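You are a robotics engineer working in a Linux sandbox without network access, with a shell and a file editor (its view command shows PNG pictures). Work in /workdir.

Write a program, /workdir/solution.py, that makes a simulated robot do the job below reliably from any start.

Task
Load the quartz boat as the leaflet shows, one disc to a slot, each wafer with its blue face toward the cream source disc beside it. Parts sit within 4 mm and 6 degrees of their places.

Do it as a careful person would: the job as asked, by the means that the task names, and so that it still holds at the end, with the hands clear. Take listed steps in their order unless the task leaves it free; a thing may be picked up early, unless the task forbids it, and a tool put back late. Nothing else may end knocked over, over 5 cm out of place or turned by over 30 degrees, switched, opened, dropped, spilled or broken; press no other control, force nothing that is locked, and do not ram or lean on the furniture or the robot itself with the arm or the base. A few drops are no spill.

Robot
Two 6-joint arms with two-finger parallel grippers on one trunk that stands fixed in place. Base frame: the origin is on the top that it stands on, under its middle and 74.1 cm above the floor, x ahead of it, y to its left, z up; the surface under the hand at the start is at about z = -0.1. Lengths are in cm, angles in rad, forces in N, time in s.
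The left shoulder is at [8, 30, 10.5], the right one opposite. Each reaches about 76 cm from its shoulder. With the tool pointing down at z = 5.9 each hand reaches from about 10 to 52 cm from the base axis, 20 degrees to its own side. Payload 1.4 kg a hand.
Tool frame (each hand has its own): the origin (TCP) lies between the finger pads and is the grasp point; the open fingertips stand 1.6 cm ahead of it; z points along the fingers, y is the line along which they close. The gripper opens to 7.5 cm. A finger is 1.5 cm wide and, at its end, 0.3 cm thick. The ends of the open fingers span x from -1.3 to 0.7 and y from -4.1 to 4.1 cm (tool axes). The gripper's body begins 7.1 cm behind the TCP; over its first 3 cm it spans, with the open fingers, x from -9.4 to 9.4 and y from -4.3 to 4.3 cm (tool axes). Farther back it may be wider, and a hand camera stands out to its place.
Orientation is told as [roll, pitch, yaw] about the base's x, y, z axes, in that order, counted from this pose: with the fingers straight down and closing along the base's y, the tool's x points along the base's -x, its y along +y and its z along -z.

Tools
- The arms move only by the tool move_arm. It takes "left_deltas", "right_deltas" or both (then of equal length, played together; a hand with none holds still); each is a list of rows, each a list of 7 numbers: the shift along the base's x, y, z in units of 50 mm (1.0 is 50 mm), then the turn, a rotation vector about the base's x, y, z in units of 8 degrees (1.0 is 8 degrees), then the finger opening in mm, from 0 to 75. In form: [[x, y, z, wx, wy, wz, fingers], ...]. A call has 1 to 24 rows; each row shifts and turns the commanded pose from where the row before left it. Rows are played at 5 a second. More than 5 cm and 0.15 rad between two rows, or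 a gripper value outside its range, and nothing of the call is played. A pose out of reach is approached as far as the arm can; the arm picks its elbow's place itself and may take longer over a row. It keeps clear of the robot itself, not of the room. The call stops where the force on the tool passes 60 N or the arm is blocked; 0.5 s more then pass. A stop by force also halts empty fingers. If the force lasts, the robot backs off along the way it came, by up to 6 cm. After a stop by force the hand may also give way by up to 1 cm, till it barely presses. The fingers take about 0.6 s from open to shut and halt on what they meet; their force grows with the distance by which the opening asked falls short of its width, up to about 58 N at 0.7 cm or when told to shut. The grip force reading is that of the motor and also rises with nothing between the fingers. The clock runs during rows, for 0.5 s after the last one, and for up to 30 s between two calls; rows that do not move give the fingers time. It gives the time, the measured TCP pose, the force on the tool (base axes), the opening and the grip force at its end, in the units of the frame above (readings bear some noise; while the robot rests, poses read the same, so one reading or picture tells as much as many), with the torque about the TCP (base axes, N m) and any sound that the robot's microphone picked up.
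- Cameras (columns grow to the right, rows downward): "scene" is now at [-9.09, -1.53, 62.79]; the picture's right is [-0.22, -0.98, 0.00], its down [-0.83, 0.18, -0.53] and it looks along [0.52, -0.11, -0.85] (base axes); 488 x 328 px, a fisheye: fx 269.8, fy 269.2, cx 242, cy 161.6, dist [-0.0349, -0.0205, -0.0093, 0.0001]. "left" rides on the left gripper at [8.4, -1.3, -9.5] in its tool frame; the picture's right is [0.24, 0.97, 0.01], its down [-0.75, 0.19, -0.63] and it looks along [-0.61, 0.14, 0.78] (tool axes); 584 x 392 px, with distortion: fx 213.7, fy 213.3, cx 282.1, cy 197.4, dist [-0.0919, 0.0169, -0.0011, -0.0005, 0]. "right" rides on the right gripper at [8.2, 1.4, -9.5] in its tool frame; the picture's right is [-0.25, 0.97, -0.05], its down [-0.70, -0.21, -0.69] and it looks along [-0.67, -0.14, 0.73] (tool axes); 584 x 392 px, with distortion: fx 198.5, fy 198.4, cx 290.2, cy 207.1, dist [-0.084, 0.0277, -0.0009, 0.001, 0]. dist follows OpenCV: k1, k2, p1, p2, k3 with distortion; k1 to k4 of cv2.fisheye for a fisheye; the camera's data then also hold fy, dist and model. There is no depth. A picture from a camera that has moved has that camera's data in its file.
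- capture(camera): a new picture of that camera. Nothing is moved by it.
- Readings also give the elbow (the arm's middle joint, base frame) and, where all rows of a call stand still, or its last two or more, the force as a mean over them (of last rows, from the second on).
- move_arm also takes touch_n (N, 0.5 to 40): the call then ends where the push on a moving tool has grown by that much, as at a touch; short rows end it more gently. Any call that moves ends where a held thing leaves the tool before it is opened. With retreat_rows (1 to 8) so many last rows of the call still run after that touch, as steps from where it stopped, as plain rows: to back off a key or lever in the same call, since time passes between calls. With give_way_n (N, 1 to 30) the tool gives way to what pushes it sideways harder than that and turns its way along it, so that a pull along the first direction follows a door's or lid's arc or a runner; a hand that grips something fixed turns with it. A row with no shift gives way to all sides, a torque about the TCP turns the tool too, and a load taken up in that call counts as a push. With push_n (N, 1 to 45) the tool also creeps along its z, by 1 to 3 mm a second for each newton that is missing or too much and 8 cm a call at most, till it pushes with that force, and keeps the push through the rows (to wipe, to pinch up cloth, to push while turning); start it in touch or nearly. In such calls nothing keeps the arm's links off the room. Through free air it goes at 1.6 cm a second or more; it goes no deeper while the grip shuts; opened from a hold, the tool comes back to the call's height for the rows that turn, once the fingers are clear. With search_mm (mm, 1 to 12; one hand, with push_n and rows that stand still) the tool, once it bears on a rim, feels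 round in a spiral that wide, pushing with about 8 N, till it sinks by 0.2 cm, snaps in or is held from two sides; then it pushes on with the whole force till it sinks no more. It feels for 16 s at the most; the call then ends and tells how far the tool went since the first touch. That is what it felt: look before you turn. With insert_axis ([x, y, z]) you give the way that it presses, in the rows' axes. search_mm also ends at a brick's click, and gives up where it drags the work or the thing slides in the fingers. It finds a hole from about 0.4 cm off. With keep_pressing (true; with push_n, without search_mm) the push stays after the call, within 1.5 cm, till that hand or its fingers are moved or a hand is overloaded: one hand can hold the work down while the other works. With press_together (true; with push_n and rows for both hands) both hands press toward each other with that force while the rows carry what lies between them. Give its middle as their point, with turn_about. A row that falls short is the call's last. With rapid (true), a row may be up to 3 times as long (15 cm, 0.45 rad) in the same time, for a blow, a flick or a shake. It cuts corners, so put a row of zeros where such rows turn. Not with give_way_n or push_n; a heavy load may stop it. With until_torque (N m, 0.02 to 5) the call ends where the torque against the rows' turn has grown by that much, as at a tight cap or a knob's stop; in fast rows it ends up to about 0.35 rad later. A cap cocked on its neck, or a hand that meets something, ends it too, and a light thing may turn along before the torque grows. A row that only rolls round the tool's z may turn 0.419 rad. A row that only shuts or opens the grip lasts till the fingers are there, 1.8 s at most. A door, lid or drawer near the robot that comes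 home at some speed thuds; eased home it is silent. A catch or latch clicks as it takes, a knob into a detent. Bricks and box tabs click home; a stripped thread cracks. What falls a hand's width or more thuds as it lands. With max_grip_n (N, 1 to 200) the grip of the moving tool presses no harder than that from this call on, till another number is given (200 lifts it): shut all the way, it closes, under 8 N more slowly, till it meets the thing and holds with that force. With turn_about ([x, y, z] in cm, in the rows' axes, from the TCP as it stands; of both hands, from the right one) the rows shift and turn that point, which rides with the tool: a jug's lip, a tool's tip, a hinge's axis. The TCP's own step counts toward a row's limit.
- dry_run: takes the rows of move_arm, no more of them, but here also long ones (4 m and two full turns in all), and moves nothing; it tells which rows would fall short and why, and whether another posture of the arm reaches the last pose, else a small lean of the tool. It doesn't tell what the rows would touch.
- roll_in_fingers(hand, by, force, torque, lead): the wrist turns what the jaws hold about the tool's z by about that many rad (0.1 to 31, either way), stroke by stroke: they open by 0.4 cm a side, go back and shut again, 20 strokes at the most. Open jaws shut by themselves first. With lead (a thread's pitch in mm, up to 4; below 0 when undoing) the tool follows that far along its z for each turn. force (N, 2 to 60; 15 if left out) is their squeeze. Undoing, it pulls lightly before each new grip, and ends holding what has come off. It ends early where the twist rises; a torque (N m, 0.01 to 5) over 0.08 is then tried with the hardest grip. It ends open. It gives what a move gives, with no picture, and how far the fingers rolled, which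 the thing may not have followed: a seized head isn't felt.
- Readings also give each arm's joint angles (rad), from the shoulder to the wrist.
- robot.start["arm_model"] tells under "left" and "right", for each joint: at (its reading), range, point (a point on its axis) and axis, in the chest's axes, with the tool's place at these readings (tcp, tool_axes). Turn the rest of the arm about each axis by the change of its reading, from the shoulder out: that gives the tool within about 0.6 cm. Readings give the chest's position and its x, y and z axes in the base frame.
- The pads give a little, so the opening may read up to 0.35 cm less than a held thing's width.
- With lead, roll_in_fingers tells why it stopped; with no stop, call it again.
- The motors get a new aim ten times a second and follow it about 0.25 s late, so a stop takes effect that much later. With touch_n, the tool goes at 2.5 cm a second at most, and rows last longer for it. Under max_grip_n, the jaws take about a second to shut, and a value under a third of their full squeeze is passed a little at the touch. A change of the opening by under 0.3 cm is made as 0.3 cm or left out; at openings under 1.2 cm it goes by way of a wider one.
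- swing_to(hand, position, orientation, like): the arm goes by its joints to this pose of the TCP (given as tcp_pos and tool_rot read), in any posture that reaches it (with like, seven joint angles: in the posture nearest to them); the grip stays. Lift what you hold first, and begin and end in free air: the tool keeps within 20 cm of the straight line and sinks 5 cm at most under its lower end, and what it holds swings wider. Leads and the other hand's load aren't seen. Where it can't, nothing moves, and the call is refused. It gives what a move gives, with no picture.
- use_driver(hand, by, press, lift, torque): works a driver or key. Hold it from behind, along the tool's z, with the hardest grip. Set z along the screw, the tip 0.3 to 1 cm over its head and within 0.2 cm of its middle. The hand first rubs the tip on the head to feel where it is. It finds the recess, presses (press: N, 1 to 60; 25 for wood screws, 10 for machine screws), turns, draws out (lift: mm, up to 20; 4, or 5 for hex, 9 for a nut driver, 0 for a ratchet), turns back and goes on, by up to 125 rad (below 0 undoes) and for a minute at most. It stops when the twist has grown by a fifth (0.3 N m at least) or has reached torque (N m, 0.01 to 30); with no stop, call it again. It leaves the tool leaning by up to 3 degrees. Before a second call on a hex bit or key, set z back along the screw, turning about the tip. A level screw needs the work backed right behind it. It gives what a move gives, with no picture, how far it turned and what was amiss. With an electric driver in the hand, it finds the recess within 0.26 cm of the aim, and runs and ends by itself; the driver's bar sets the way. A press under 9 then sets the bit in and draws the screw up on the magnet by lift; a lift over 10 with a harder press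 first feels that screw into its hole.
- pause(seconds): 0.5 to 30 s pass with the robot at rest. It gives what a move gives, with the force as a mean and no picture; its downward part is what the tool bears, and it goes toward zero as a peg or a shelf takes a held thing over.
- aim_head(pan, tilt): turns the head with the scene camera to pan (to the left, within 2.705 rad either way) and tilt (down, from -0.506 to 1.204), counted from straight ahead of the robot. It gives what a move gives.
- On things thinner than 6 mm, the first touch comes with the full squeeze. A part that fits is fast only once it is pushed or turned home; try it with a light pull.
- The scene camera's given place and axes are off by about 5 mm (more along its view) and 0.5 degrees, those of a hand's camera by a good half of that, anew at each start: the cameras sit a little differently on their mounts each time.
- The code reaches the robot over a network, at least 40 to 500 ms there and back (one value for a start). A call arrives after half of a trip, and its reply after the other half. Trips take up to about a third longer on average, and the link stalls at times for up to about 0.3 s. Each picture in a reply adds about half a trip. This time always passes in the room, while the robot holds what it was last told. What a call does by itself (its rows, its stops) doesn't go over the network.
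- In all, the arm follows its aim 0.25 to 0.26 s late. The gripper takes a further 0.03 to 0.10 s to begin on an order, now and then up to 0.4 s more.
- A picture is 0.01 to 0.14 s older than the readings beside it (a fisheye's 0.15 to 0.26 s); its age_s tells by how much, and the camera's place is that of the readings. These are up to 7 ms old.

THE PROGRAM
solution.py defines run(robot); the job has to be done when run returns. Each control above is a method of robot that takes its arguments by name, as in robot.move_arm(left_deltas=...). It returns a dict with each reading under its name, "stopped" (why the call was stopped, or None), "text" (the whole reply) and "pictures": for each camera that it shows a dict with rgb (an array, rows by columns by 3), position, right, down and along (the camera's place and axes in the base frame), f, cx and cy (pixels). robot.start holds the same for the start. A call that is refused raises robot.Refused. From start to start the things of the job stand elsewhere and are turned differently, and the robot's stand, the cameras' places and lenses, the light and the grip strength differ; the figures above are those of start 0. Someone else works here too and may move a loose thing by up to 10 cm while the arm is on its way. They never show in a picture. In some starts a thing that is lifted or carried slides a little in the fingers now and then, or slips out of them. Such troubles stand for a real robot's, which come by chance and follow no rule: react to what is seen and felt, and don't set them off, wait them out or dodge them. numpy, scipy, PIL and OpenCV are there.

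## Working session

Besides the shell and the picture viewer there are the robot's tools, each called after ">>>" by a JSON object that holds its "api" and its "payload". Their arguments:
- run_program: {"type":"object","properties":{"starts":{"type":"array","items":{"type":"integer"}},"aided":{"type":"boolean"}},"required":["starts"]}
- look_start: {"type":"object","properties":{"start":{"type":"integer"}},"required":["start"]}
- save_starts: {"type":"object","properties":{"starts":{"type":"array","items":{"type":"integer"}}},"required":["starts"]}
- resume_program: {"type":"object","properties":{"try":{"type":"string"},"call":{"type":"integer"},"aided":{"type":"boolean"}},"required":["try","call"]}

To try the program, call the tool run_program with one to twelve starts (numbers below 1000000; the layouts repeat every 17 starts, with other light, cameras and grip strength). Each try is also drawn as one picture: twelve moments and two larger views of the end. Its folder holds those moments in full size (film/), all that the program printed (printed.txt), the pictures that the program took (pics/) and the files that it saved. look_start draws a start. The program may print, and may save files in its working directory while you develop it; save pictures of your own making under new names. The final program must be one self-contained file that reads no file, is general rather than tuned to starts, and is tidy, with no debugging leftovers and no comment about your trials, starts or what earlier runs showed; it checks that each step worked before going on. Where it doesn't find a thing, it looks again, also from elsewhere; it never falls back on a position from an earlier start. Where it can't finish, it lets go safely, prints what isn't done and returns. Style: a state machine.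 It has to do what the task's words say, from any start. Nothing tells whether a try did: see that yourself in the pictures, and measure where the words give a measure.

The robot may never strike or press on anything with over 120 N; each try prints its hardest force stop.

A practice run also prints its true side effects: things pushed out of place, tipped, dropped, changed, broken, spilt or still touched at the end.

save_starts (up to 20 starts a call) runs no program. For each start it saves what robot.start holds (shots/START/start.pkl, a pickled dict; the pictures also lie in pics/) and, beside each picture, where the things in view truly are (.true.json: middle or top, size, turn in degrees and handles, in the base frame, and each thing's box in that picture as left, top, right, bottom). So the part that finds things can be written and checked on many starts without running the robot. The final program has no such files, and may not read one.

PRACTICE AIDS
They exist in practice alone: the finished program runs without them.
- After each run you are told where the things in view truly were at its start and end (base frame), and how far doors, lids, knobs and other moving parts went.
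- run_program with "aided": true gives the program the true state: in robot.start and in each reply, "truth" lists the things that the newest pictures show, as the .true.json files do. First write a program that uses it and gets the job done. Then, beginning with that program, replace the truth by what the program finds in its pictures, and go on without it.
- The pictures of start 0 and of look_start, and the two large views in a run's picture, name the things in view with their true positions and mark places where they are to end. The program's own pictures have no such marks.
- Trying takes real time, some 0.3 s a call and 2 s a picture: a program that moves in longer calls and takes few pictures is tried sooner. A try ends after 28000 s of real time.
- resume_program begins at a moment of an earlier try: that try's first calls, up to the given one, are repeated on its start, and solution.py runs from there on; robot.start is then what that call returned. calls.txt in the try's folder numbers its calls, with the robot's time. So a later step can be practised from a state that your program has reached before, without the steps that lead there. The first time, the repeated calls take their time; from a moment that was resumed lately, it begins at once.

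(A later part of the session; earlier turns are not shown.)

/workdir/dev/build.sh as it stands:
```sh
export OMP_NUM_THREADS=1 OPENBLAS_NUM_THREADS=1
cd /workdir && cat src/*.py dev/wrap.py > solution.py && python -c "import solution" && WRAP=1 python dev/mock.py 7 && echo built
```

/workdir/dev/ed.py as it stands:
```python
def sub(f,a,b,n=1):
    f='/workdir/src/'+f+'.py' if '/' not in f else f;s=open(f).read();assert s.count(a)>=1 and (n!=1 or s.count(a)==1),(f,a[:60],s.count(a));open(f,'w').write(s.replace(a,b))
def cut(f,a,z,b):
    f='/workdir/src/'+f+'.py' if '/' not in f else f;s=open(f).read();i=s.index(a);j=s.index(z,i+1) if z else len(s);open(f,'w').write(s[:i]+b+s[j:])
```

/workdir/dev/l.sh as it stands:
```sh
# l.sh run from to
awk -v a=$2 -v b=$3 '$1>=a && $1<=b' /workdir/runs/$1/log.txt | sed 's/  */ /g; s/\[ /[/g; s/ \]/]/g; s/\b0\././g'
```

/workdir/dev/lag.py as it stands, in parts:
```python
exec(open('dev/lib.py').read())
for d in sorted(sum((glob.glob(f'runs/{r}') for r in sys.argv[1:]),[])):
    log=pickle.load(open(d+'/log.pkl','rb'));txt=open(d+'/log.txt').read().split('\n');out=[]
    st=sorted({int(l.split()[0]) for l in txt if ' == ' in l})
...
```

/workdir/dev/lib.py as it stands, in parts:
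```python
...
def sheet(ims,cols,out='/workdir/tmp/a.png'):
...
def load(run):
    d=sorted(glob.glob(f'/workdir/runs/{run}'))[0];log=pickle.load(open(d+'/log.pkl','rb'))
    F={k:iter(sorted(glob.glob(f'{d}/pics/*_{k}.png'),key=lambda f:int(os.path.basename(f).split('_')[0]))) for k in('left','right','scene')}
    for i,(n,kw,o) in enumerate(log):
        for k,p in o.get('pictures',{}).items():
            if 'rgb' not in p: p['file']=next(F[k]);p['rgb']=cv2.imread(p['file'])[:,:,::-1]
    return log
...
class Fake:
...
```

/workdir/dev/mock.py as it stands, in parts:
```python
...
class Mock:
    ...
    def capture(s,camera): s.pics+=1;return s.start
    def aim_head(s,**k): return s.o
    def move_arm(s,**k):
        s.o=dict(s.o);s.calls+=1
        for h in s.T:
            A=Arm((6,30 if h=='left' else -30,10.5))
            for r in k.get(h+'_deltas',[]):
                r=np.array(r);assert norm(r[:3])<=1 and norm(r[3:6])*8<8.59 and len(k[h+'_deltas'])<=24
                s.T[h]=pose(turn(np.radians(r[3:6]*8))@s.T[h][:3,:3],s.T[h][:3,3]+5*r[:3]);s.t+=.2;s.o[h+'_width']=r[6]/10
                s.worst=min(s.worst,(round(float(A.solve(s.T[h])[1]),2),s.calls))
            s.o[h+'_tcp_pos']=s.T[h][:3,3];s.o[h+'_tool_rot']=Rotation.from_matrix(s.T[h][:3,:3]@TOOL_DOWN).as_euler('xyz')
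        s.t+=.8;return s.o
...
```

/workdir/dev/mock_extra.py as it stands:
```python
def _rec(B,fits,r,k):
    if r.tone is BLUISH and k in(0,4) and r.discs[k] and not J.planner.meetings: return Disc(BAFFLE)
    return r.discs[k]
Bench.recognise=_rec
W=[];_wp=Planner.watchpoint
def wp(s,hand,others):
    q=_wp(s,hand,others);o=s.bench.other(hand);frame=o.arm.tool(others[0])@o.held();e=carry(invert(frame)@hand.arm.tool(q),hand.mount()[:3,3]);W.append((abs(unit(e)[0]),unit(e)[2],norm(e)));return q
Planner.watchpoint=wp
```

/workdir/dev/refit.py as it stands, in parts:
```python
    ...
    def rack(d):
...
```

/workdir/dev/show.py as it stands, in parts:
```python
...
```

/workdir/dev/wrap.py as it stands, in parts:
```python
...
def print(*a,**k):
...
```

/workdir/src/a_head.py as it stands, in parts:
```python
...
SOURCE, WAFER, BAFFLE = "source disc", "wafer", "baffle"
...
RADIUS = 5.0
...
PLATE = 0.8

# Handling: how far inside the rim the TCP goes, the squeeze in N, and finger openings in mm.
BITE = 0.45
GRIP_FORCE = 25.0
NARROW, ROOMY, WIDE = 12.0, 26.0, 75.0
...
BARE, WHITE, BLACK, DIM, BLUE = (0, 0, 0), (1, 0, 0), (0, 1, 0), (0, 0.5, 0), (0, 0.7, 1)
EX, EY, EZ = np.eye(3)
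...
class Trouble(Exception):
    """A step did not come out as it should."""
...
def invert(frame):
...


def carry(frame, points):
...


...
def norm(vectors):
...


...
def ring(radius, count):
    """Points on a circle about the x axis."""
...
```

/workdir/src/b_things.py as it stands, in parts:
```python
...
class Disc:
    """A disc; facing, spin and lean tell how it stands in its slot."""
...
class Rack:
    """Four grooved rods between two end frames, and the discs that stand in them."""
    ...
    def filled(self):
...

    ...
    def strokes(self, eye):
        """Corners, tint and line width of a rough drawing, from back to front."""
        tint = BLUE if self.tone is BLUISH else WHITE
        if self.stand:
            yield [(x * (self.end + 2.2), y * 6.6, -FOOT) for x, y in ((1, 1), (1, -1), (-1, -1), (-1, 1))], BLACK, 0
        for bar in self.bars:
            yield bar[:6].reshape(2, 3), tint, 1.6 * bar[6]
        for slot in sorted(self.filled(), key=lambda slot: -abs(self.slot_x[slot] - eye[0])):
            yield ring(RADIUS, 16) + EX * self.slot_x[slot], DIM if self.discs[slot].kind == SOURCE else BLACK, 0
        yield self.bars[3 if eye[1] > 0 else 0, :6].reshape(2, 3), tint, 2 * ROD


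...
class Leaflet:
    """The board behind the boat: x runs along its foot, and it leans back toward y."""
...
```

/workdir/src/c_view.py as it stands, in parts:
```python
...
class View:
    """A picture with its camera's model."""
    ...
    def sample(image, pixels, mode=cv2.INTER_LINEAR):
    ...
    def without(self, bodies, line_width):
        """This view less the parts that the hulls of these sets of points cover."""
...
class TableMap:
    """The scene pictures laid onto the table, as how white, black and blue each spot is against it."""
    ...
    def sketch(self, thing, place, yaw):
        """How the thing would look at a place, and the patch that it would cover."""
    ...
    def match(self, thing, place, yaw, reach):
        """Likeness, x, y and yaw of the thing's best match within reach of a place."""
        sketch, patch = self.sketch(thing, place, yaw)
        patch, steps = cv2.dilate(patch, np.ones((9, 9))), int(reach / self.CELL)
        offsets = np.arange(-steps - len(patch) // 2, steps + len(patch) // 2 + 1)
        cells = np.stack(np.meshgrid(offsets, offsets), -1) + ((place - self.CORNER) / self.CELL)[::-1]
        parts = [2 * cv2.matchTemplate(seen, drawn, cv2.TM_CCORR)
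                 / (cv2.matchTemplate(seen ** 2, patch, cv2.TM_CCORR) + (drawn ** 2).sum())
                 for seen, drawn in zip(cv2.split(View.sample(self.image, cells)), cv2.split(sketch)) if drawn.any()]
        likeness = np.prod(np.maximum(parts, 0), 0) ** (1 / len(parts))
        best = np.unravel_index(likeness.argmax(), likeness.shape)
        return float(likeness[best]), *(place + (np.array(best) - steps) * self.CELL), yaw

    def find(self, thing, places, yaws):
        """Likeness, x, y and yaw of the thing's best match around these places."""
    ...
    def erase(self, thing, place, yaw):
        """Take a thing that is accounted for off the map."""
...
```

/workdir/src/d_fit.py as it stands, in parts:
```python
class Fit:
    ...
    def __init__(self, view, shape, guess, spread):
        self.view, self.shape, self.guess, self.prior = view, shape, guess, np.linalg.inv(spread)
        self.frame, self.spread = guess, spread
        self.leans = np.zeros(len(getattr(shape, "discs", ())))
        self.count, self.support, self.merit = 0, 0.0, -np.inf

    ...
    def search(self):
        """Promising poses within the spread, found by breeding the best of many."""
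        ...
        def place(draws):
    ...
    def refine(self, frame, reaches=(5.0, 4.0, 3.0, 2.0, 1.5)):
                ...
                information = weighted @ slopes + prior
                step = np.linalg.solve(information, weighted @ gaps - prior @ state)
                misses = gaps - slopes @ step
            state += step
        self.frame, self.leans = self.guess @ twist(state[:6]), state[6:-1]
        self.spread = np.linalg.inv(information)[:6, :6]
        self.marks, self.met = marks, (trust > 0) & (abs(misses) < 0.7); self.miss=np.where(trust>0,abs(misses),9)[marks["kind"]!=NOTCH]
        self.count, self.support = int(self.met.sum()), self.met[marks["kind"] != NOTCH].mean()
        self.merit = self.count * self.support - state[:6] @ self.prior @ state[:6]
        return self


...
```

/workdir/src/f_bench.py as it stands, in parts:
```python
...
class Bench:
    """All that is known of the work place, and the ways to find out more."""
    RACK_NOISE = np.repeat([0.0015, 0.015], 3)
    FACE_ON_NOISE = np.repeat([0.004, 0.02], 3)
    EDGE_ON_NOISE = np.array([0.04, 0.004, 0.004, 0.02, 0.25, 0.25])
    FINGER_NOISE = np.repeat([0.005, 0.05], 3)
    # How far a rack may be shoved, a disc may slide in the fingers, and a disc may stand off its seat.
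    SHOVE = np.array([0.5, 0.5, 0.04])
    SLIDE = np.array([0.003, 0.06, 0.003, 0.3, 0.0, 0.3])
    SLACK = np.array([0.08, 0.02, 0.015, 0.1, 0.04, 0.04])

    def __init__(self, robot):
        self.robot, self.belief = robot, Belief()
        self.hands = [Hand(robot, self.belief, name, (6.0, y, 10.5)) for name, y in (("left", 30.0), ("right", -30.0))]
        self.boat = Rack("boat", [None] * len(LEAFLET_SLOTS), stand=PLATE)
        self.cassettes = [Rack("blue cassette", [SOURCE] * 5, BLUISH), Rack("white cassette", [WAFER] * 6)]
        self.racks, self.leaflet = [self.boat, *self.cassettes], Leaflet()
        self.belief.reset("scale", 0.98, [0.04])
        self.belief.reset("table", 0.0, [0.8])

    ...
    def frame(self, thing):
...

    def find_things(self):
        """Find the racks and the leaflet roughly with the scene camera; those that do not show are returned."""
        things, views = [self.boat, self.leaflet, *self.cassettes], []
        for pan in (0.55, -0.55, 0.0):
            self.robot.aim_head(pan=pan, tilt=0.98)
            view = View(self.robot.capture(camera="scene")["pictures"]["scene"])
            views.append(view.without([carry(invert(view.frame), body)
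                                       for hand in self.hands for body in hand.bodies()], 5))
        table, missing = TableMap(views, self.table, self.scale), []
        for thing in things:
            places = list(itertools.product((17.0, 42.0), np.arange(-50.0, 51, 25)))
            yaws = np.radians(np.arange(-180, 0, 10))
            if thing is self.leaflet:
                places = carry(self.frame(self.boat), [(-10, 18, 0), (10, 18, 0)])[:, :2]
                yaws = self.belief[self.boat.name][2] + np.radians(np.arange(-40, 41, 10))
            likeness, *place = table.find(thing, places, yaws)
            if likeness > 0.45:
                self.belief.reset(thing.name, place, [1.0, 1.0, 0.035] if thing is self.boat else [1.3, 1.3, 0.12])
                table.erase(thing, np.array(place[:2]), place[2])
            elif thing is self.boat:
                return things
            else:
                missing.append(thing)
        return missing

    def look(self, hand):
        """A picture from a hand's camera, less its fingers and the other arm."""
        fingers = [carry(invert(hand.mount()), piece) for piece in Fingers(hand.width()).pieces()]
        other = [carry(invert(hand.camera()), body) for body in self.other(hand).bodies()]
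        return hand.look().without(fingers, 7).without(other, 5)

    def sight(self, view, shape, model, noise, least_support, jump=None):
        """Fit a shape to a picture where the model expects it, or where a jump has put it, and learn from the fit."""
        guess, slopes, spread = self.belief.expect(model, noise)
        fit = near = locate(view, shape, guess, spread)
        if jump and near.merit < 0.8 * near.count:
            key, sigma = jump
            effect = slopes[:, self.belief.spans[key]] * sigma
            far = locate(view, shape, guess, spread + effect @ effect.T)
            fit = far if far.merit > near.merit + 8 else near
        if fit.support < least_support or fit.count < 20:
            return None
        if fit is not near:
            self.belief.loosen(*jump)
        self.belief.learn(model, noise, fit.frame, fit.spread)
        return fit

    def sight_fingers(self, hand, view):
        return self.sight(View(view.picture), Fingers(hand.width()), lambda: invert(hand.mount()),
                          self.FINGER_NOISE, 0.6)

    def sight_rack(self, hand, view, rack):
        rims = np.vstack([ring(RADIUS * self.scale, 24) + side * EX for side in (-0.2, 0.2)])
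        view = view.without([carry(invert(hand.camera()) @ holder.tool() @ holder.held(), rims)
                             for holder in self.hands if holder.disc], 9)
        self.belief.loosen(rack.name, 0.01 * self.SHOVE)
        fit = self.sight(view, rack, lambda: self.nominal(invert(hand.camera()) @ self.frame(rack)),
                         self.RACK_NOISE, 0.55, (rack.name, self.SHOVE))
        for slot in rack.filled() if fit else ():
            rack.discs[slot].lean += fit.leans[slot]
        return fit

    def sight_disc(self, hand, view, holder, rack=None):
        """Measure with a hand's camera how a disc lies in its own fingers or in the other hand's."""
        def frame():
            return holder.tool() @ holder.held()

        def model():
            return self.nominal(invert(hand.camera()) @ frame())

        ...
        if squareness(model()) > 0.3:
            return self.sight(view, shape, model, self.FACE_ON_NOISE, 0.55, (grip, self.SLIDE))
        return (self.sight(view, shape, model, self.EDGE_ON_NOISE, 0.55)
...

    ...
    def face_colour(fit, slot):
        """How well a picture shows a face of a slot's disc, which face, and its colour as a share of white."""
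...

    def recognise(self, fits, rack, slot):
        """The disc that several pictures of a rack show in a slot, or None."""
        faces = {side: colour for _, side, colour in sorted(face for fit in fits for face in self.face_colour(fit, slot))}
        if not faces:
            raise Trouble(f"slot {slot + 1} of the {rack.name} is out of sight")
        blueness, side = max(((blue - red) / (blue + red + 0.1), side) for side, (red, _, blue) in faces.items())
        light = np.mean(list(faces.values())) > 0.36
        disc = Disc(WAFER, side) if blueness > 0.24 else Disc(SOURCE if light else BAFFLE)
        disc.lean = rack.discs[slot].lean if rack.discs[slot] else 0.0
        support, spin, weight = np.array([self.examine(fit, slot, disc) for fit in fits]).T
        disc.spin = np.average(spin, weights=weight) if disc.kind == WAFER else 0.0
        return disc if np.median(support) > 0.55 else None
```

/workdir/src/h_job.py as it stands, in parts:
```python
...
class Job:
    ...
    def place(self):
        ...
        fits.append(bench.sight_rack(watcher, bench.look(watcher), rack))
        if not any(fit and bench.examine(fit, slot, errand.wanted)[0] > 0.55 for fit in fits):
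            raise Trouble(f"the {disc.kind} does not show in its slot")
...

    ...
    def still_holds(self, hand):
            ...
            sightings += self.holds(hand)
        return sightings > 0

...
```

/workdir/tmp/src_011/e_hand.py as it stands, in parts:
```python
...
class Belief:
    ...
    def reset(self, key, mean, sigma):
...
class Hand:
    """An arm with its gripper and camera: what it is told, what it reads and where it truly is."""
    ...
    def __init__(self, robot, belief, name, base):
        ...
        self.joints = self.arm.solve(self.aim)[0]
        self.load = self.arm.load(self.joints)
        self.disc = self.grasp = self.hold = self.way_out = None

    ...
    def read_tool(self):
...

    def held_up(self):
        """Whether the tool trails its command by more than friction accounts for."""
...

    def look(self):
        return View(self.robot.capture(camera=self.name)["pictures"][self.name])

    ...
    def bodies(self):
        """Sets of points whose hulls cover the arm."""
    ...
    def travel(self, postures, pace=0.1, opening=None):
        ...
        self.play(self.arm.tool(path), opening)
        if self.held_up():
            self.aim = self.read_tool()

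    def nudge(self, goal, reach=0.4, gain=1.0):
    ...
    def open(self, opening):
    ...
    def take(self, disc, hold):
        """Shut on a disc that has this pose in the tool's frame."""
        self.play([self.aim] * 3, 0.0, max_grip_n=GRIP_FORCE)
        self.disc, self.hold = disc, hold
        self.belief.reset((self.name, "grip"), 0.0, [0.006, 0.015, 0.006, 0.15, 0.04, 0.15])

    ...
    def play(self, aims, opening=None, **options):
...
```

```bash
cd /workdir && export OMP_NUM_THREADS=1 OPENBLAS_NUM_THREADS=1; sed -i 's/; self.miss=np.where.*$//' src/d_fit.py; cat > dev/t_refind.py <<'E'
exec(open('dev/lib.py').read())
import re
ims=[]
for run,until,fills in [('012_start47',226,('..S..S..S..','B...B','WWWWWW')),('012_start47',427,('..S..SW.SW.','B...B','..WWWW')),('012_start47',627,('.WS.WSWWSW.','B...B','.....W')),('011_start12',669,('BWSWWSWWSWB','.....','......'))]:
    log=load(run);B=Bench(Fake(log));cs=[c for c in range(until+1) if log[c][1].get('camera')=='scene'][-3:]
    l=[l for l in open(glob.glob(f'runs/{run}')[0]+'/log.txt') if "{'boat" in l][1];P=eval(l[l.index('{'):l.index('}')+1],{'array':np.array});s,z=map(float,l.split()[-2:])
    for h in B.hands: h.joints=Hand.REST
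    views=[View(log[c][2]['pictures']['scene']) for c in cs];views=[v.without([carry(invert(v.frame),b) for h in B.hands for b in h.bodies()],5) for v in views]
    T=TableMap(views,z,s);ims.append((T.image[40:160,80:260]*255).astype(np.uint8))
    for r,f in zip(B.racks,fills): r.discs=[{'S':Disc(SOURCE),'W':Disc(WAFER),'B':Disc(BAFFLE)}.get(k) for k in f]
    for t in(B.boat,B.leaflet,*B.cassettes):
        p=P[t.name]/[1,1,57.3];here=T.match(t,p[:2],p[2],2.5);best=T.find(t,[p[:2]],p[2]+np.radians(np.arange(-40,41,10)))
        T.erase(t,np.array(here[1:3]),here[3]);nxt=T.find(t,[p[:2]],p[2]+np.radians(np.arange(-40,41,10)))
        print(t.name[:4],f'{here[0]:.2f} {best[0]:.2f}',((best[1:]-p)*[1,1,57.3]).round(0),f'next {nxt[0]:.2f}',end=' | ')
    print()
sheet([cv2.resize(i,None,fx=2,fy=2) for i in ims],4)
E
rm -f tmp/a.png; python dev/t_refind.py; grep "{'boat" runs/012_start47/log.txt | tail -n 2 | cut -c1-250
```

```text
boat 0.76 0.77 [-1.  1.  2.] next 0.31 | leaf 0.84 0.84 [0. 0. 0.] next 0.68 | blue 0.88 0.89 [0. 2. 2.] next 0.06 | whit 0.69 0.70 [-2.  1.  4.] next 0.18 | 
boat 0.75 0.77 [-1.  1.  2.] next 0.34 | leaf 0.85 0.85 [0. 0. 0.] next 0.68 | blue 0.88 0.88 [0. 2. 2.] next 0.06 | whit 0.68 0.68 [-2.  2. -2.] next 0.22 | 
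boat 0.76 0.78 [-1.  1.  2.] next 0.27 | leaf 0.84 0.84 [0. 0. 0.] next 0.68 | blue 0.87 0.88 [0. 2. 2.] next 0.06 | whit 0.31 0.38 [ -3.   2. -30.] next 0.30 | 
boat 0.81 0.81 [2. 0. 0.] next 0.31 | leaf 0.88 0.88 [0. 0. 0.] next 0.75 | blue 0.75 0.76 [ 0.  0. -2.] next 0.23 | whit 0.84 0.85 [2. 0. 0.] next 0.56 | 
895     {'boat': array([  29.  ,   -7.5 , -104.01]), 'blue cassette': array([ 33.  , -37.5 , -92.01]), 'white cassette': array([ 37.5, -59.5, -52. ]), 'leaflet': array([  47.88,   -0.65, -110.01])} 0.9367829262014019 0.09873597256725528
939     {'boat': array([  29.  ,   -7.5 , -104.01]), 'blue cassette': array([ 33.  , -37.5 , -94.01]), 'white cassette': array([ 37.5, -59.5, -52. ]), 'leaflet': array([  47.88,   -0.65, -110.01])} 0.9368439262598601 0.09882038555266404
```

View /workdir/tmp/a.png

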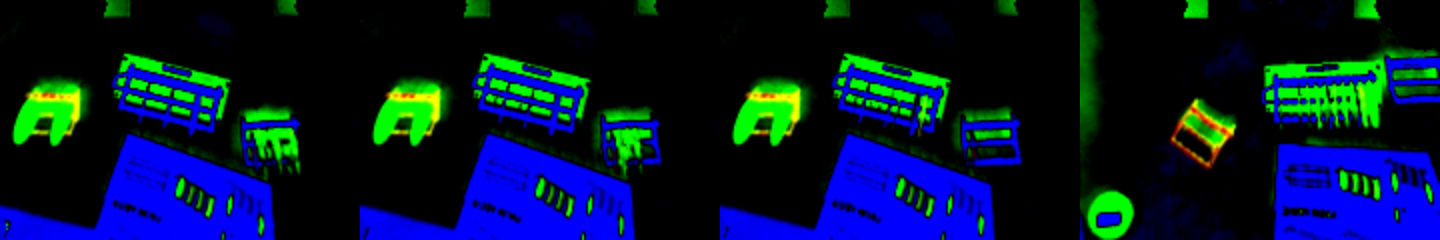

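```bash
cd /workdir && export OMP_NUM_THREADS=1 OPENBLAS_NUM_THREADS=1; cat > tmp/e.py <<'E'
exec(open('dev/ed.py').read())
cut('c_view','        parts = [2 * cv2.matchTemplate','        best = np.unravel_index','''        sizes = (sketch ** 2).sum((0, 1))
        parts = [2 * cv2.matchTemplate(seen, drawn, cv2.TM_CCORR)
                 / (cv2.matchTemplate(seen ** 2, patch, cv2.TM_CCORR) + size + 0.1)
                 for seen, drawn, size in zip(cv2.split(View.sample(self.image, cells)), cv2.split(sketch), sizes)]
        # A little black, such as that of a lone disc, tells next to nothing.
        weights = sizes[0] > 0, min(sizes[1] / sizes.sum() / 0.4, 1.0) ** 2, sizes[2] > 0
        likeness = np.exp(np.average(np.log(np.maximum(parts, 1e-3)), 0, weights))
''')
cut('f_bench','    def find_things','    def look(self, hand)','''    def find_things(self):
        """Find the racks and the leaflet roughly with the scene camera; those that do not show are returned."""
        things, views = [self.boat, self.leaflet, *self.cassettes], []
        for pan in (0.55, -0.55, 0.0):
            self.robot.aim_head(pan=pan, tilt=0.98)
            view = View(self.robot.capture(camera="scene")["pictures"]["scene"])
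            views.append(view.without([carry(invert(view.frame), body)
                                       for hand in self.hands for body in hand.bodies()], 5))
        table, missing = TableMap(views, self.table, self.scale), []
        for thing in things:
            likeness, *place = self.find(table, thing)
            if likeness > 0.45:
                self.belief.reset(thing.name, place, [1.0, 1.0, 0.035] if thing is self.boat else [1.3, 1.3, 0.12])
                table.erase(thing, np.array(place[:2]), place[2])
            elif thing is self.boat:
                return things
            else:
                missing.append(thing)
        return missing

    def find(self, table, thing):
        """The best match of a thing: near where a hand last saw it, behind the boat, or anywhere."""
        turns = np.radians(np.arange(-40, 41, 10))
        if thing in self.last_seen:
            return table.find(thing, [self.last_seen[thing][:2]], self.last_seen[thing][2] + turns)
        if thing is self.leaflet:
            behind = carry(self.frame(self.boat), [(-10, 18, 0), (10, 18, 0)])[:, :2]
            return table.find(thing, behind, self.belief[self.boat.name][2] + turns)
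        anywhere = itertools.product((17.0, 42.0), np.arange(-50.0, 51, 25))
        return table.find(thing, anywhere, np.radians(np.arange(-180, 0, 10)))

''')
sub('f_bench','''self.racks, self.leaflet = [self.boat, *self.cassettes], Leaflet()''','''self.racks, self.leaflet, self.last_seen = [self.boat, *self.cassettes], Leaflet(), {}''')
sub('f_bench','''                         self.RACK_NOISE, 0.55, (rack.name, self.SHOVE))
        for slot in rack.filled() if fit else ():
            rack.discs[slot].lean += fit.leans[slot]
''','''                         self.RACK_NOISE, (rack.name, self.SHOVE))
        if fit:
            self.last_seen[rack] = self.belief[rack.name].copy()
            for slot in rack.filled():
                rack.discs[slot].lean += fit.leans[slot]
''')
sub('f_bench','noise, least_support, jump=None):','noise, jump=None, least_support=0.42):')
sub('f_bench','self.FINGER_NOISE, 0.6)','self.FINGER_NOISE, least_support=0.6)')
sub('f_bench','_ON_NOISE, 0.55','_ON_NOISE',3)
sub('f_bench','fit.count < 20:','fit.count < 18 or fit.surprise > 25:')
sub('f_bench','SHOVE = np.array([0.5, 0.5, 0.04])','SHOVE = np.array([0.25, 0.25, 0.02])')
sub('f_bench','0.01 * self.SHOVE','0.02 * self.SHOVE')
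sub('f_bench','np.median(support) > 0.55','np.median(support) > 0.5')
sub('h_job','[0] > 0.55 for fit','[0] > 0.5 for fit')
sub('d_fit','self.count, self.support, self.merit = 0, 0.0, -np.inf','self.count, self.support, self.surprise, self.merit = 0, 0.0, 0.0, -np.inf')
sub('d_fit','''        self.merit = self.count * self.support - state[:6] @ self.prior @ state[:6]
''','''        self.surprise = state[:6] @ self.prior @ state[:6]
        self.merit = self.count * self.support - self.surprise
''')
# hand
cut('e_hand','    def held_up','    def look(self)','''    def lag(self):
        return (self.aim - self.read_tool())[:3, 3]

    def held_up(self):
        """Whether the tool trails its command by more than it did in free air."""
        return norm(self.lag() - self.free_lag) > 1.1

''')
sub('e_hand','''        if self.held_up():
            self.aim = self.read_tool()
''','''        if norm(self.lag()) > 3.0:
            self.aim = self.read_tool()
        self.free_lag = self.lag()
''')
sub('e_hand','''        self.load = self.arm.load(self.joints)
        self.disc =''','''        self.load, self.free_lag = self.arm.load(self.joints), self.lag()
        self.disc =''')
sub('e_hand','''0.0, max_grip_n=GRIP_FORCE)
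''','''0.0, max_grip_n=GENTLE_GRIP)
        if self.reading[self.name + "_grasp_force"] < 0.7 * GENTLE_GRIP:
            self.play([self.aim] * 3, 0.0, max_grip_n=FULL_GRIP)
''')
sub('a_head','GRIP_FORCE = 25.0','GENTLE_GRIP, FULL_GRIP = 25.0, 200.0')
sub('a_head','the squeeze in N','limits to the squeeze in N')
E
python tmp/e.py; python dev/t_refind.py; cat dev/t_scene.py; python dev/t_scene.py 2>&1 | tail -22
```

```text
boat 0.76 0.77 [-1.  1.  2.] next 0.31 | leaf 0.84 0.84 [0. 0. 0.] next 0.68 | blue 0.88 0.88 [0. 2. 2.] next 0.06 | whit 0.69 0.70 [-2.  1.  4.] next 0.18 | 
boat 0.75 0.77 [-1.  1.  2.] next 0.34 | leaf 0.85 0.85 [0. 0. 0.] next 0.68 | blue 0.88 0.88 [0. 2. 2.] next 0.06 | whit 0.68 0.68 [-2.  2. -2.] next 0.22 | 
boat 0.76 0.78 [-1.  1.  2.] next 0.27 | leaf 0.84 0.84 [0. 0. 0.] next 0.68 | blue 0.87 0.88 [0. 2. 2.] next 0.06 | whit 0.40 0.60 [-2.  1. 12.] next 0.29 | 
boat 0.81 0.81 [2. 0. 0.] next 0.31 | leaf 0.88 0.88 [0. 0. 0.] next 0.75 | blue 0.77 0.78 [ 0.  0. -2.] next 0.21 | whit 0.84 0.85 [2. 0. 0.] next 0.56 | 
exec(open('dev/lib.py').read())
LAY=pickle.load(open('tmp/lay.pkl','rb'))
for s in range(9):
    t0=time.time();log=load(f'006_start{s}')
    V=[View(o['pictures']['scene']) for n,kw,o in log if kw.get('camera')=='scene']
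    H=hands(log)
    for h in H: h.note(log[-2][2])
    V=[v.without([carry(invert(v.frame),b) for h in H for b in h.bodies()],2) for v in V]
    m=TableMap(V,-.5,.96);o='';P=list(itertools.product((17.,42.),np.arange(-50.,51,25)));Y=np.radians(np.arange(-180,0,10))
    for k,r in(('boat',Rack('boat',[None]*11,stand=PLATE)),('leaflet',Leaflet()),('b',Rack('b',[SOURCE]*5,BLUISH)),('w',Rack('w',[WAFER]*6))):
        a=(P,Y) if k!='leaflet' else ([carry(B,(d,18,0))[:2] for d in(-10,10)],by+np.radians(np.arange(-30,31,10)))
        sc,x,y,yaw=m.find(r,*a);m.erase(r,np.array([x,y]),yaw)
        if k=='boat': B=hinge(2,yaw,(x,y,0));by=yaw
        o+=f' {k} {sc:.2f}/{m.find(r,*a)[0]:.2f} {np.round(np.array([x,y,np.degrees(yaw)])-LAY[s].get(k,(0,0,0)),1)}'
    print(s,o,round(time.time()-t0,1))
0  boat 0.75/0.56 [-0.3  0.4  1. ] leaflet 0.86/0.69 [1.1 0.5 2. ] b 0.73/0.52 [-0.1  0.2 -4. ] w 0.80/0.38 [-0.2  0.2  1. ] 7.9
1  boat 0.72/0.55 [1.3 0.9 2. ] leaflet 0.78/0.70 [ 55.6 -20.9 -54. ] b 0.69/0.29 [ 1.4 -0.3  0. ] w 0.84/0.28 [-0.1  0.8  0. ] 7.8
2  boat 0.73/0.58 [ 0.1 -0.4  1. ] leaflet 0.85/0.66 [ 1.1 -0.5  1. ] b 0.74/0.52 [ 0.2 -0.2 -6. ] w 0.81/0.32 [-0.1  0.3  0. ] 7.8
3  boat 0.78/0.51 [-0.   0.2  1. ] leaflet 0.87/0.70 [ 47.2  15.5 -76. ] b 0.81/0.57 [ 0.2 -0.1 -2. ] w 0.78/0.44 [ 0.   0.2 -2. ] 7.9
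4  boat 0.78/0.57 [-0.6  0.5 -2.4] leaflet 0.89/0.72 [ 57.8   8.4 -94. ] b 0.79/0.54 [-0.3 -0.4  2. ] w 0.79/0.45 [1.3 1.  2.3] 7.8
5  boat 0.76/0.53 [-0.4 -0.3  1. ] leaflet 0.88/0.73 [ 0.1 -0.2  0. ] b 0.69/0.20 [-0.9 -0.2  9. ] w 0.69/0.53 [-0.5 -0.6  1. ] 7.8
6  boat 0.78/0.59 [-0.   0.3 -1. ] leaflet 0.85/0.73 [ 0.5 -0.2  0. ] b 0.76/0.58 [-0.5  0.1 -4. ] w 0.83/0.36 [-0.1 -0.3  2. ] 7.9
7  boat 0.79/0.58 [ 0.4 -0.2 -1. ] leaflet 0.90/0.73 [ 0.8 -0.2  0. ] b 0.74/0.57 [ 0.1  0.1 -5. ] w 0.63/0.41 [0.5 1.3 4.7] 7.9
8  boat 0.71/0.54 [ 0.1 -0.1  0. ] leaflet 0.83/0.73 [ 0.8  0.3 -1. ] b 0.77/0.56 [-0.3 -0.2  0. ] w 0.83/0.50 [0.2 0.2 3. ] 7.9
```

```bash
cd /workdir && export OMP_NUM_THREADS=1 OPENBLAS_NUM_THREADS=1; cat > tmp/t.py <<'E'
exec(open('dev/lib.py').read())
T=TableMap.__new__(TableMap);T.table=0;T.scale=.95;T.eye=np.array([-9,0,62.8]);T.height=3.5
for place,yaw in(((40,17),-88),((24,35),-87),((35,0),-90),((30,20),-56),((20,40),-120)):
    o=[]
    for n in range(1,7):
        s=(T.sketch(Rack('w',[WAFER]*n+[None]*(6-n)),np.array(place),np.radians(yaw))[0]**2).sum((0,1));o.append(s[1]/s.sum())
    s=(T.sketch(Rack('b',[None]*11,stand=PLATE),np.array(place),np.radians(yaw))[0]**2).sum((0,1));print(np.array(o),s[1]/s.sum())
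E
python tmp/t.py
```

```text
[0.47 0.62 0.71 0.76 0.8  0.82] 0.7914959
[0.58 0.68 0.75 0.79 0.82 0.85] 0.7612446
[0.22 0.32 0.35 0.38 0.45 0.57] 0.808189
[0.08 0.17 0.28 0.39 0.5  0.65] 0.80008525
[0.68 0.75 0.79 0.82 0.84 0.86] 0.76675177
```

```bash
cd /workdir && export OMP_NUM_THREADS=1 OPENBLAS_NUM_THREADS=1; cat > tmp/e.py <<'E'
exec(open('dev/ed.py').read())
cut('c_view','        sizes = (sketch ** 2)','        best = np.unravel_index','''        parts = [2 * cv2.matchTemplate(seen, drawn, cv2.TM_CCORR)
                 / (cv2.matchTemplate(seen ** 2, patch, cv2.TM_CCORR) + (drawn ** 2).sum())
                 for seen, drawn in zip(cv2.split(View.sample(self.image, cells)), cv2.split(sketch)) if drawn.any()]
        likeness = np.prod(np.maximum(parts, 0), 0) ** (1 / len(parts))
''')
sub('b_things','''        for slot in sorted(self.filled(), key=lambda slot: -abs(self.slot_x[slot] - eye[0])):
            yield ring(RADIUS, 16) + EX * self.slot_x[slot], DIM if self.discs[slot].kind == SOURCE else BLACK, 0
''','''        # Wafers mirror the table, and look dark only in a row.
        tints = {SOURCE: DIM, BAFFLE: BLACK, WAFER: BLACK if len(self.filled()) > 2 else BARE}
        for slot in sorted(self.filled(), key=lambda slot: -abs(self.slot_x[slot] - eye[0])):
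            yield ring(RADIUS, 16) + EX * self.slot_x[slot], tints[self.discs[slot].kind], 0
''')
sub('h_job','return sightings > 0','return sightings > 1')
E
python tmp/e.py; python dev/t_refind.py | cut -c115-; sh dev/l.sh 012_start47 282 307 | grep -v boat | cut -c1-130; grep " rec boat [6]" runs/012_start47/log.txt | sed -n 4,8p | cut -c1-150
```

```text
 | whit 0.69 0.70 [-2.  1.  4.] next 0.18 | 
 | whit 0.68 0.68 [-2.  2. -2.] next 0.22 | 
 | whit 0.82 0.83 [-2.  2. -2.] next 0.32 | 
 | whit 0.84 0.85 [2. 0. 0.] next 0.56 | 
282 fit r wafer 60 .75 m 44 chi 1.0 [-.95 .22 .08 -. -.02 .2] sd [1.91 .14 .17]
282 grip [-.28 .3 -.35 .05 -.01 -.08] w .03 37.5
282 == CARRY
282 grip [-.28 .3 -.35 .05 -.01 -.08] w .03 37.5
282 == PLACE right 133 ('white cassette', 0) -> 6
289 fit r wafer 53 .69 m 36 chi 1.0 [.81 -.08 .03 .02 .14 .13] sd [2.13 .14 .16]
290 fit l wafer 83 .90 m 68 chi 2.7 [-.54 -.08 -.04 -.12 .15 .31] sd [.85 .01 .01]
291 r off [.13 1.88] [.19 -.32 -.02 -1.59 .12 .99] lag .48 F 2
292 r off [.07 .09] [-.13 -.03 .28 .07 -.05 -.07] lag .38 F 0
293 fit r wafer 50 .64 m 32 chi .6 [.55 -.07 -.01 .01 .02 .09] sd [1.81 .12 .14]
294 fit l wafer 38 .93 m 30 chi 2.2 [.46 .09 -.06 .01 . -.16] sd [.74 .02 .02]
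294 r off [.05 .23] [. .41 -.01 .07 -.05 -.2] lag .38 F 0
294 r off [.04 .85] [. .41 -.01 -.74 -.04 .38] lag .38 F 0
295 r off [.11 .07] [-.06 .43 -.13 .01 .1 .05] lag .47 F 3
296 r off [.09 .15] [.04 .2 -.31 .13 -.07 -.03] lag .33 F 1
297 fit r wafer 49 .67 m 32 chi .9 [.03 -.08 -.1 .01 -.04 .18] sd [1.81 .12 .13]
298 fit l wafer 47 .96 m 44 chi .9 [.26 .04 -.02 . -.03 -.05] sd [.7 .02 .02]
298 r off [.07 .16] [.01 .38 -.43 .12 -.04 -.07] lag .33 F 1
298 r off [.06 .37] [.01 .38 -.43 -.29 -.03 .22] lag .33 F 1
299 r off [.07 .02] [.19 .07 .37 .01 -.04 -.02] lag .33 F 1
300 fit r wafer 44 .65 m 28 chi .8 [.06 -.05 -.05 .01 -.04 .19] sd [1.82 .12 .13]
301 fit l wafer 50 1.00 m 49 chi .9 [.09 .02 -.01 . -.02 -.05] sd [.67 .02 .02]
301 r off [.06 .09] [.2 .13 .32 .05 -.04 -.07] lag .33 F 1
307 exam .62/-.2
307 leans [nan nan -.7 nan nan .5 -1.6 nan .9 nan nan]
307 == CHOOSE
307 == PICK left 78 ('white cassette', 1) -> 7
333   rec boat 6 ('w', -1) 0.80/0.8 0.96/1.8 0.70/0.9 0.77/0.1 1:0.53/-0.01 -1:0.24/0.24 -1:0.34/0.26 spin 0.8
437   rec boat 6 ('w', -1) 0.80/-0.2 0.98/0.3 0.65/-1.7 0.79/1.8 1:0.53/-0.00 -1:0.24/0.29 -1:0.49/0.18 spin 1.1
656   rec boat 6 ('b', 1) 0.76 0.59 0.76 0.63 1:0.27/0.02 -1:0.24/0.23 -1:0.49/0.17 
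706   rec boat 6 ('b', 1) 0.83 0.58 0.70 0.75 1:0.27/0.03 -1:0.25/0.21 -1:0.46/0.18 
758   rec boat 6 ('b', 1) 0.81 0.61 0.67 0.69 1:0.27/0.02 -1:0.23/0.22 -1:0.56/0.18 
```

```bash
cd /workdir && for r in 012_start47; do grep " rec [bw][lh]" runs/$r/log.txt | sed -n '1,11p;17,22p' | sed 's/  */ /g; s/\b0\././g' | awk '{printf "%s %s %s %s%s ",$1,$3,$4,$5,$6; for(i=10;i<=NF;i++) printf "%s ",$i; print ""}'; done; cat > dev/blue.py <<'E'
import re,glob,sys,numpy as np
for d in sorted(sum((glob.glob(f'runs/{r}') for r in sys.argv[1:]),[])):
    L=[l for l in open(d+'/log.txt') if re.search(r' rec (blue|whit)',l)][:11];G={}
    for l in L:
        k=re.search(r"\('(.)', (-?1)",l)
        if not k: print(l);continue
        f={}
        for s,b,u in re.findall(r' (-?1):(\S+)/(\S+)',l): f.setdefault(s,(float(b),float(u)))
        if k[1]=='w': G.setdefault('blue',[]).append(f[k[2]][1]);G.setdefault('back',[]).append(f.get(str(-int(k[2])),(0,np.nan))[1]);G.setdefault('f',[]).append(int(k[2]))
        else: G.setdefault(k[1]+'U',[]).append(max(x[1] for x in f.values()));G.setdefault(k[1]+'L',[]).append(np.mean([x[0] for x in f.values()]))
    print(d[5:],*[f'{k} {min(v):.2f}..{max(v):.2f}'.replace('0.','.') for k,v in sorted(G.items())])
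E
python dev/blue.py '011*' '012*'
```

```text
61 blue 0 ('b',1) -1:.17/.08 1:.14/-.05 
61 blue 1 ('s',1) -1:.59/-.07 1:.77/-.07 
61 blue 2 ('s',1) -1:.74/-.08 1:.76/-.07 
61 blue 3 ('s',1) -1:.71/-.08 1:.57/-.07 
61 blue 4 ('b',1) 1:.20/.06 -1:.15/-.07 
71 whit 0 ('w',1) -1:.60/.02 1:.17/.61 spin -.3 
71 whit 1 ('w',1) -1:.25/.08 1:.17/.62 spin .1 
71 whit 2 ('w',1) -1:.24/.08 1:.16/.61 spin 1.1 
71 whit 3 ('w',1) 1:.17/.62 -1:.25/.07 spin .3 
71 whit 4 ('w',1) 1:.18/.60 -1:.25/.08 spin .3 
71 whit 5 ('w',1) 1:.50/.49 -1:.24/.06 -1:.33/.04 spin .0 
253 whit 0 ('w',1) -1:.60/.02 1:.15/.57 spin -.1 
253 whit 1 ('w',1) -1:.26/.07 1:.16/.64 spin -.3 
253 whit 2 ('w',1) -1:.25/.07 1:.16/.64 spin .5 
253 whit 3 ('w',1) 1:.16/.63 -1:.25/.09 spin -.0 
253 whit 4 ('w',1) 1:.17/.61 -1:.26/.06 spin -.3 
253 whit 5 ('w',1) 1:.48/.46 -1:.25/.07 -1:.28/.06 spin .0 
011_start11 bL .15...23 bU .07...08 back .02...09 blue .39...70 f 1.0..1.00 sL .52...60 sU -.1..-.08
011_start12 bL .15...21 bU .06...08 back .01...09 blue .27...71 f 1.0..1.00 sL .54...61 sU -.09..-.08
011_start14 bL .18...23 bU .1...11 back .03...13 blue .16...68 f 1.0..1.00 sL .62...70 sU -.06..-.05
011_start30 bL .16...23 bU .08...12 back .03...09 blue .41...72 f 1.0..1.00 sL .58...66 sU -.06..-.04
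012_start114 bL .17...17 bU .07...07 back .02...11 blue .61...67 f 1.0..1.00 sL .57...65 sU -.06..-.06
012_start131 bL .14...16 bU .06...08 back .03...13 blue .68...71 f 1.0..1.00 sL .6...67 sU -.07..-.06
012_start47 bL .16...17 bU .06...08 back .02...08 blue .49...62 f 1.0..1.00 sL .64...75 sU -.07..-.07
012_start62 bL .18...23 bU .08...09 back .01...09 blue .47...62 f 1.0..1.00 sL .67...74 sU -.05..-.04
```

```bash
cd /workdir && export OMP_NUM_THREADS=1 OPENBLAS_NUM_THREADS=1; sh dev/l.sh 012_start47 648 656 | awk '/ rec /{printf "%s %s%s ",$4,$5,$6; for(i=11;i<=NF;i++) printf "%s ",$i; print ""} / fit /{print $1,$3,$4}'; rm -f tmp/a.png; python dev/show.py 012_start47 3 1.6 650r 652r 656r
```

```text
649 l boat
649 l boat
651 l boat
651 l boat
654 r boat
656 r boat
0 None.23 1:.54/.03 1:.52/.12 
1 ('w',1) -1:.52/.02 1:.24/.36 1:.29/.20 spin .5 
2 ('s',1) -1:.54/-.03 1:.81/-.05 1:.80/-.05 
3 None.25 1:.76/-.05 1:.63/-.06 
4 ('w',1) -1:.44/-.01 1:.24/.36 1:.30/.27 spin -1.4 
5 ('s',1) 1:.60/-.04 -1:.52/-.03 1:.66/-.02 -1:.68/-.01 
6 ('b',1) 1:.27/.02 -1:.24/.23 -1:.49/.17 
7 ('w',1) 1:.23/.46 -1:.22/.02 -1:.29/.02 spin 1.6 
8 ('s',1) 1:.58/-.04 -1:.65/-.02 -1:.49/-.04 
9 ('w',-1) 1:.61/.02 -1:.27/.35 -1:.32/.09 spin .8 
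10 None.33 -1:.58/.16 -1:.55/.04 Traceback (most recent call last):
  File "/workdir/dev/show.py", line 6, in <module>
    raw=a.endswith('r');a=a.rstrip('r');c=int(a.split(':')[0]);v=View(list(log[c][2]['pictures'].values())[0]);fs=[types.SimpleNamespace(**f) for f in F if f['call']==c and f['marks'] is not None]
                                                                      ~~~~~~~~~~~~~~~~~~~~~~~~~~~~~~~~~~~~^^^
IndexError: list index out of range
```

View /workdir/tmp/a.png

```text
The path /workdir/tmp/a.png does not exist. Please provide a valid path.
```

```bash
cd /workdir && export OMP_NUM_THREADS=1 OPENBLAS_NUM_THREADS=1; rm -f tmp/a.png; python dev/show.py 012_start47 3 1.9 649r 651r 656r
```

```text
(no output)
```

View /workdir/tmp/a.png

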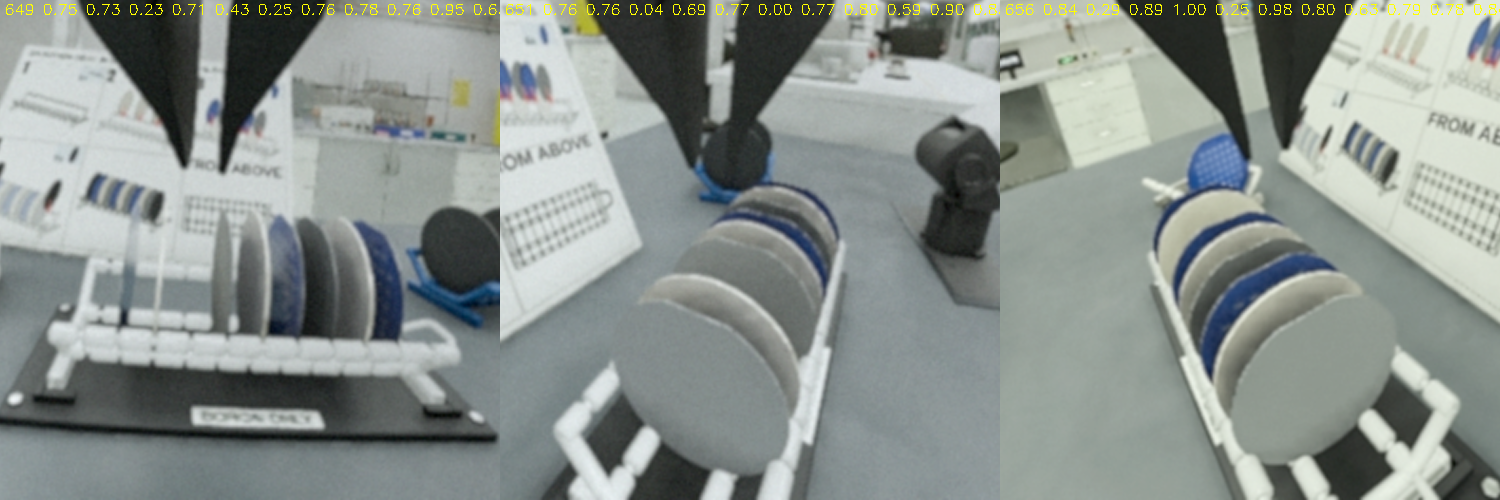

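```bash
cd /workdir && export OMP_NUM_THREADS=1 OPENBLAS_NUM_THREADS=1; cat > tmp/e.py <<'E'
exec(open('dev/ed.py').read())
cut('f_bench','    def recognise','        support, spin, weight','''    def recognise(self, fits, rack, slot):
        """The disc that several pictures of a rack show in a slot, or None; one put into the boat keeps its kind."""
        faces = {side: colour for _, side, colour in sorted(face for fit in fits for face in self.face_colour(fit, slot))}
        if not faces:
            raise Trouble(f"slot {slot + 1} of the {rack.name} is out of sight")
        blueness = {-1: 0.15, 1: 0.15}
        blueness.update({side: (blue - red) / (blue + red + 0.1) for side, (red, _, blue) in faces.items()})
        bluer, before = max(blueness, key=blueness.get), rack.discs[slot]
        if before and rack is self.boat:
            kind = before.kind
        else:
            kind = WAFER if blueness[bluer] > 0.21 else SOURCE if np.mean(list(faces.values())) > 0.36 else BAFFLE
        disc = Disc(kind, bluer if kind == WAFER else 1, lean=before.lean if before else 0.0)
''')
E
python tmp/e.py; sh dev/l.sh 012_start131 562 584 | cut -c1-130; sh dev/l.sh 012_start131 130 137 | cut -c1-130
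```

```text
563 fit l boat 57 .75 m 41 chi 1.3 [. .16 .15 -.15 .05 -.04]
563 fit l boat 54 .72 m 39 chi .5 [-.04 . -.11 -.18 .02 -.02]
563 fit l baffle 76 .99 m 75 chi .5 [.05 -.02 -.04 -.01 .11 -.07] sd [2.5 .12 .16]
564 fit r boat 175 .90 m 154 chi 1.7 [-.02 .11 -.27 .04 .02 .08]
564 fit r baffle 107 1.00 m 106 chi 1.1 [.31 .12 -.05 .01 .07 .13] sd [1.02 .01 .01]
565 l off [.08 1.48] [.03 -.07 .07 .85 .07 1.22] lag .30 F 1
566 l off [.02 .22] [-.02 -.36 .14 -.06 -.02 -.2] lag .31 F 2
567 l off [.03 .18] [-.08 -.36 -.01 -.07 .02 -.15] lag .39 F 5
568 fit l boat 208 .77 m 159 chi 1.2 [-.06 .05 -.16 .03 -.07 -.07]
568 fit l boat 225 .84 m 187 chi .9 [-.05 .09 -.15 .04 -.07 -.07]
568 fit l baffle 70 .91 m 63 chi .7 [-.02 -.05 .04 .01 -.05 -.15] sd [2.52 .11 .14]
569 fit r boat 85 .89 m 76 chi .5 [-. .01 .01 -.02 .04 .01]
569 fit r baffle 53 .98 m 50 chi 1.3 [-.43 .06 -. -.01 -.1 -.02] sd [1.08 .01 .02]
569 l off [.03 .19] [-.09 -.72 .18 -.12 -.02 -.11] lag .39 F 5
569 l off [.02 .88] [-.09 -.72 .18 .29 -.01 .8] lag .39 F 5
570 l off [.09 .2] [-.03 .36 -.05 .11 -.09 .15] lag .27 F 4
571 l off [.14 .05] [.23 -.16 -.06 .01 -.12 -.04] lag .34 F 1
573 fit l boat 223 .85 m 189 chi .6 [-.02 .01 .08 -.03 -. -.02]
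573 fit l baffle 61 .90 m 54 chi .5 [-.01 -.09 .09 . . -.07] sd [2.55 .11 .14]
574 fit r boat 85 .92 m 78 chi .3 [-.01 .01 -.03 .01 . .]
574 fit r baffle 46 .98 m 45 chi .2 [-.06 .02 -.02 . -.01 -.01] sd [1.14 .01 .02]
574 l off [.02 .03] [-.08 -.1 .14 . .01 -.03] lag .35 F 1
574 l off [.02 .48] [-.08 -.1 .14 .21 .01 .42] lag .35 F 1
575 l off [.04 .05] [-.06 -.11 .14 . .03 .05] lag .30 F 1
576 fit l boat 226 .85 m 192 chi .7 [-. -.01 .01 .02 -.02 -.01]
576 fit l baffle 53 .93 m 49 chi .4 [-.01 -.07 .07 . -.01 -.06] sd [2.57 .12 .15]
577 fit r boat 80 .89 m 71 chi .3 [-.01 .01 -.01 .01 -. .]
577 fit r baffle 41 .95 m 39 chi .4 [-.11 .01 -.02 .01 -.02 -.] sd [1.2 .01 .02]
577 l off [.03 .07] [-.07 -.22 .2 -.01 .01 .06] lag .30 F 1
580 fit l boat 259 .82 m 212 chi 1.1 [-.07 .08 -.02 -.03 -.02 -.08]
583 fit r boat 203 .93 m 188 chi .4 [-.01 .01 -.03 .01 . .01]
583 exam .92
583 leans [. -.4 -.6 1.7 -.6 -.1 -.7 .3 .2 -.6 nan]
583 == CHOOSE
583 == PICK right 11 ('blue cassette', 4) -> 10
132 fit r source disc 68 .92 m 62 chi .5 [.07 .08 .09 -. .09 .04] sd [2.48 .16 .18]
132 grip [-.09 -.11 .09 -.04 -. -.01] w .15 24.5
132 == CARRY
132 grip [-.09 -.11 .09 -.04 -. -.01] w .15 24.5
132 == PLACE right 78 ('blue cassette', 2) -> 8
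135 fit r boat 0 .00 m -inf chi .0 [. -. . . . .]
135 fit r boat 0 .00 m -inf chi .0 [. -. . . . .]
135 fit r source disc 70 .95 m 66 chi .8 [.09 -.1 .1 . .19 -.06] sd [2.5 .16 .17]
136 fit l boat 140 .97 m 134 chi 1.3 [.03 .12 .12 -.11 .03 -.08]
136 fit l source disc 80 .74 m 58 chi 1.1 [-.23 -.21 -.02 .04 -.03 -.16] sd [1.03 .01 .01]
136 fit l source disc 80 .74 m 59 chi .7 [-.54 -.23 -.04 .04 -.03 -.17] sd [2.83 .01 .01]
137 r off [.07 1.56] [.27 .43 .01 .73 -.06 1.36] lag .18 F 2
```

```bash
cd /workdir && export OMP_NUM_THREADS=1 OPENBLAS_NUM_THREADS=1; sed -i "s/s.o\[h+'_width'\]=r\[6\]\/10/s.o[h+'_width']=r[6]\/10;s.o[h+'_grasp_force']=30*(r[6]==0)/" dev/mock.py; sh dev/build.sh
```

```text
The boat is loaded as the leaflet shows.
built
```

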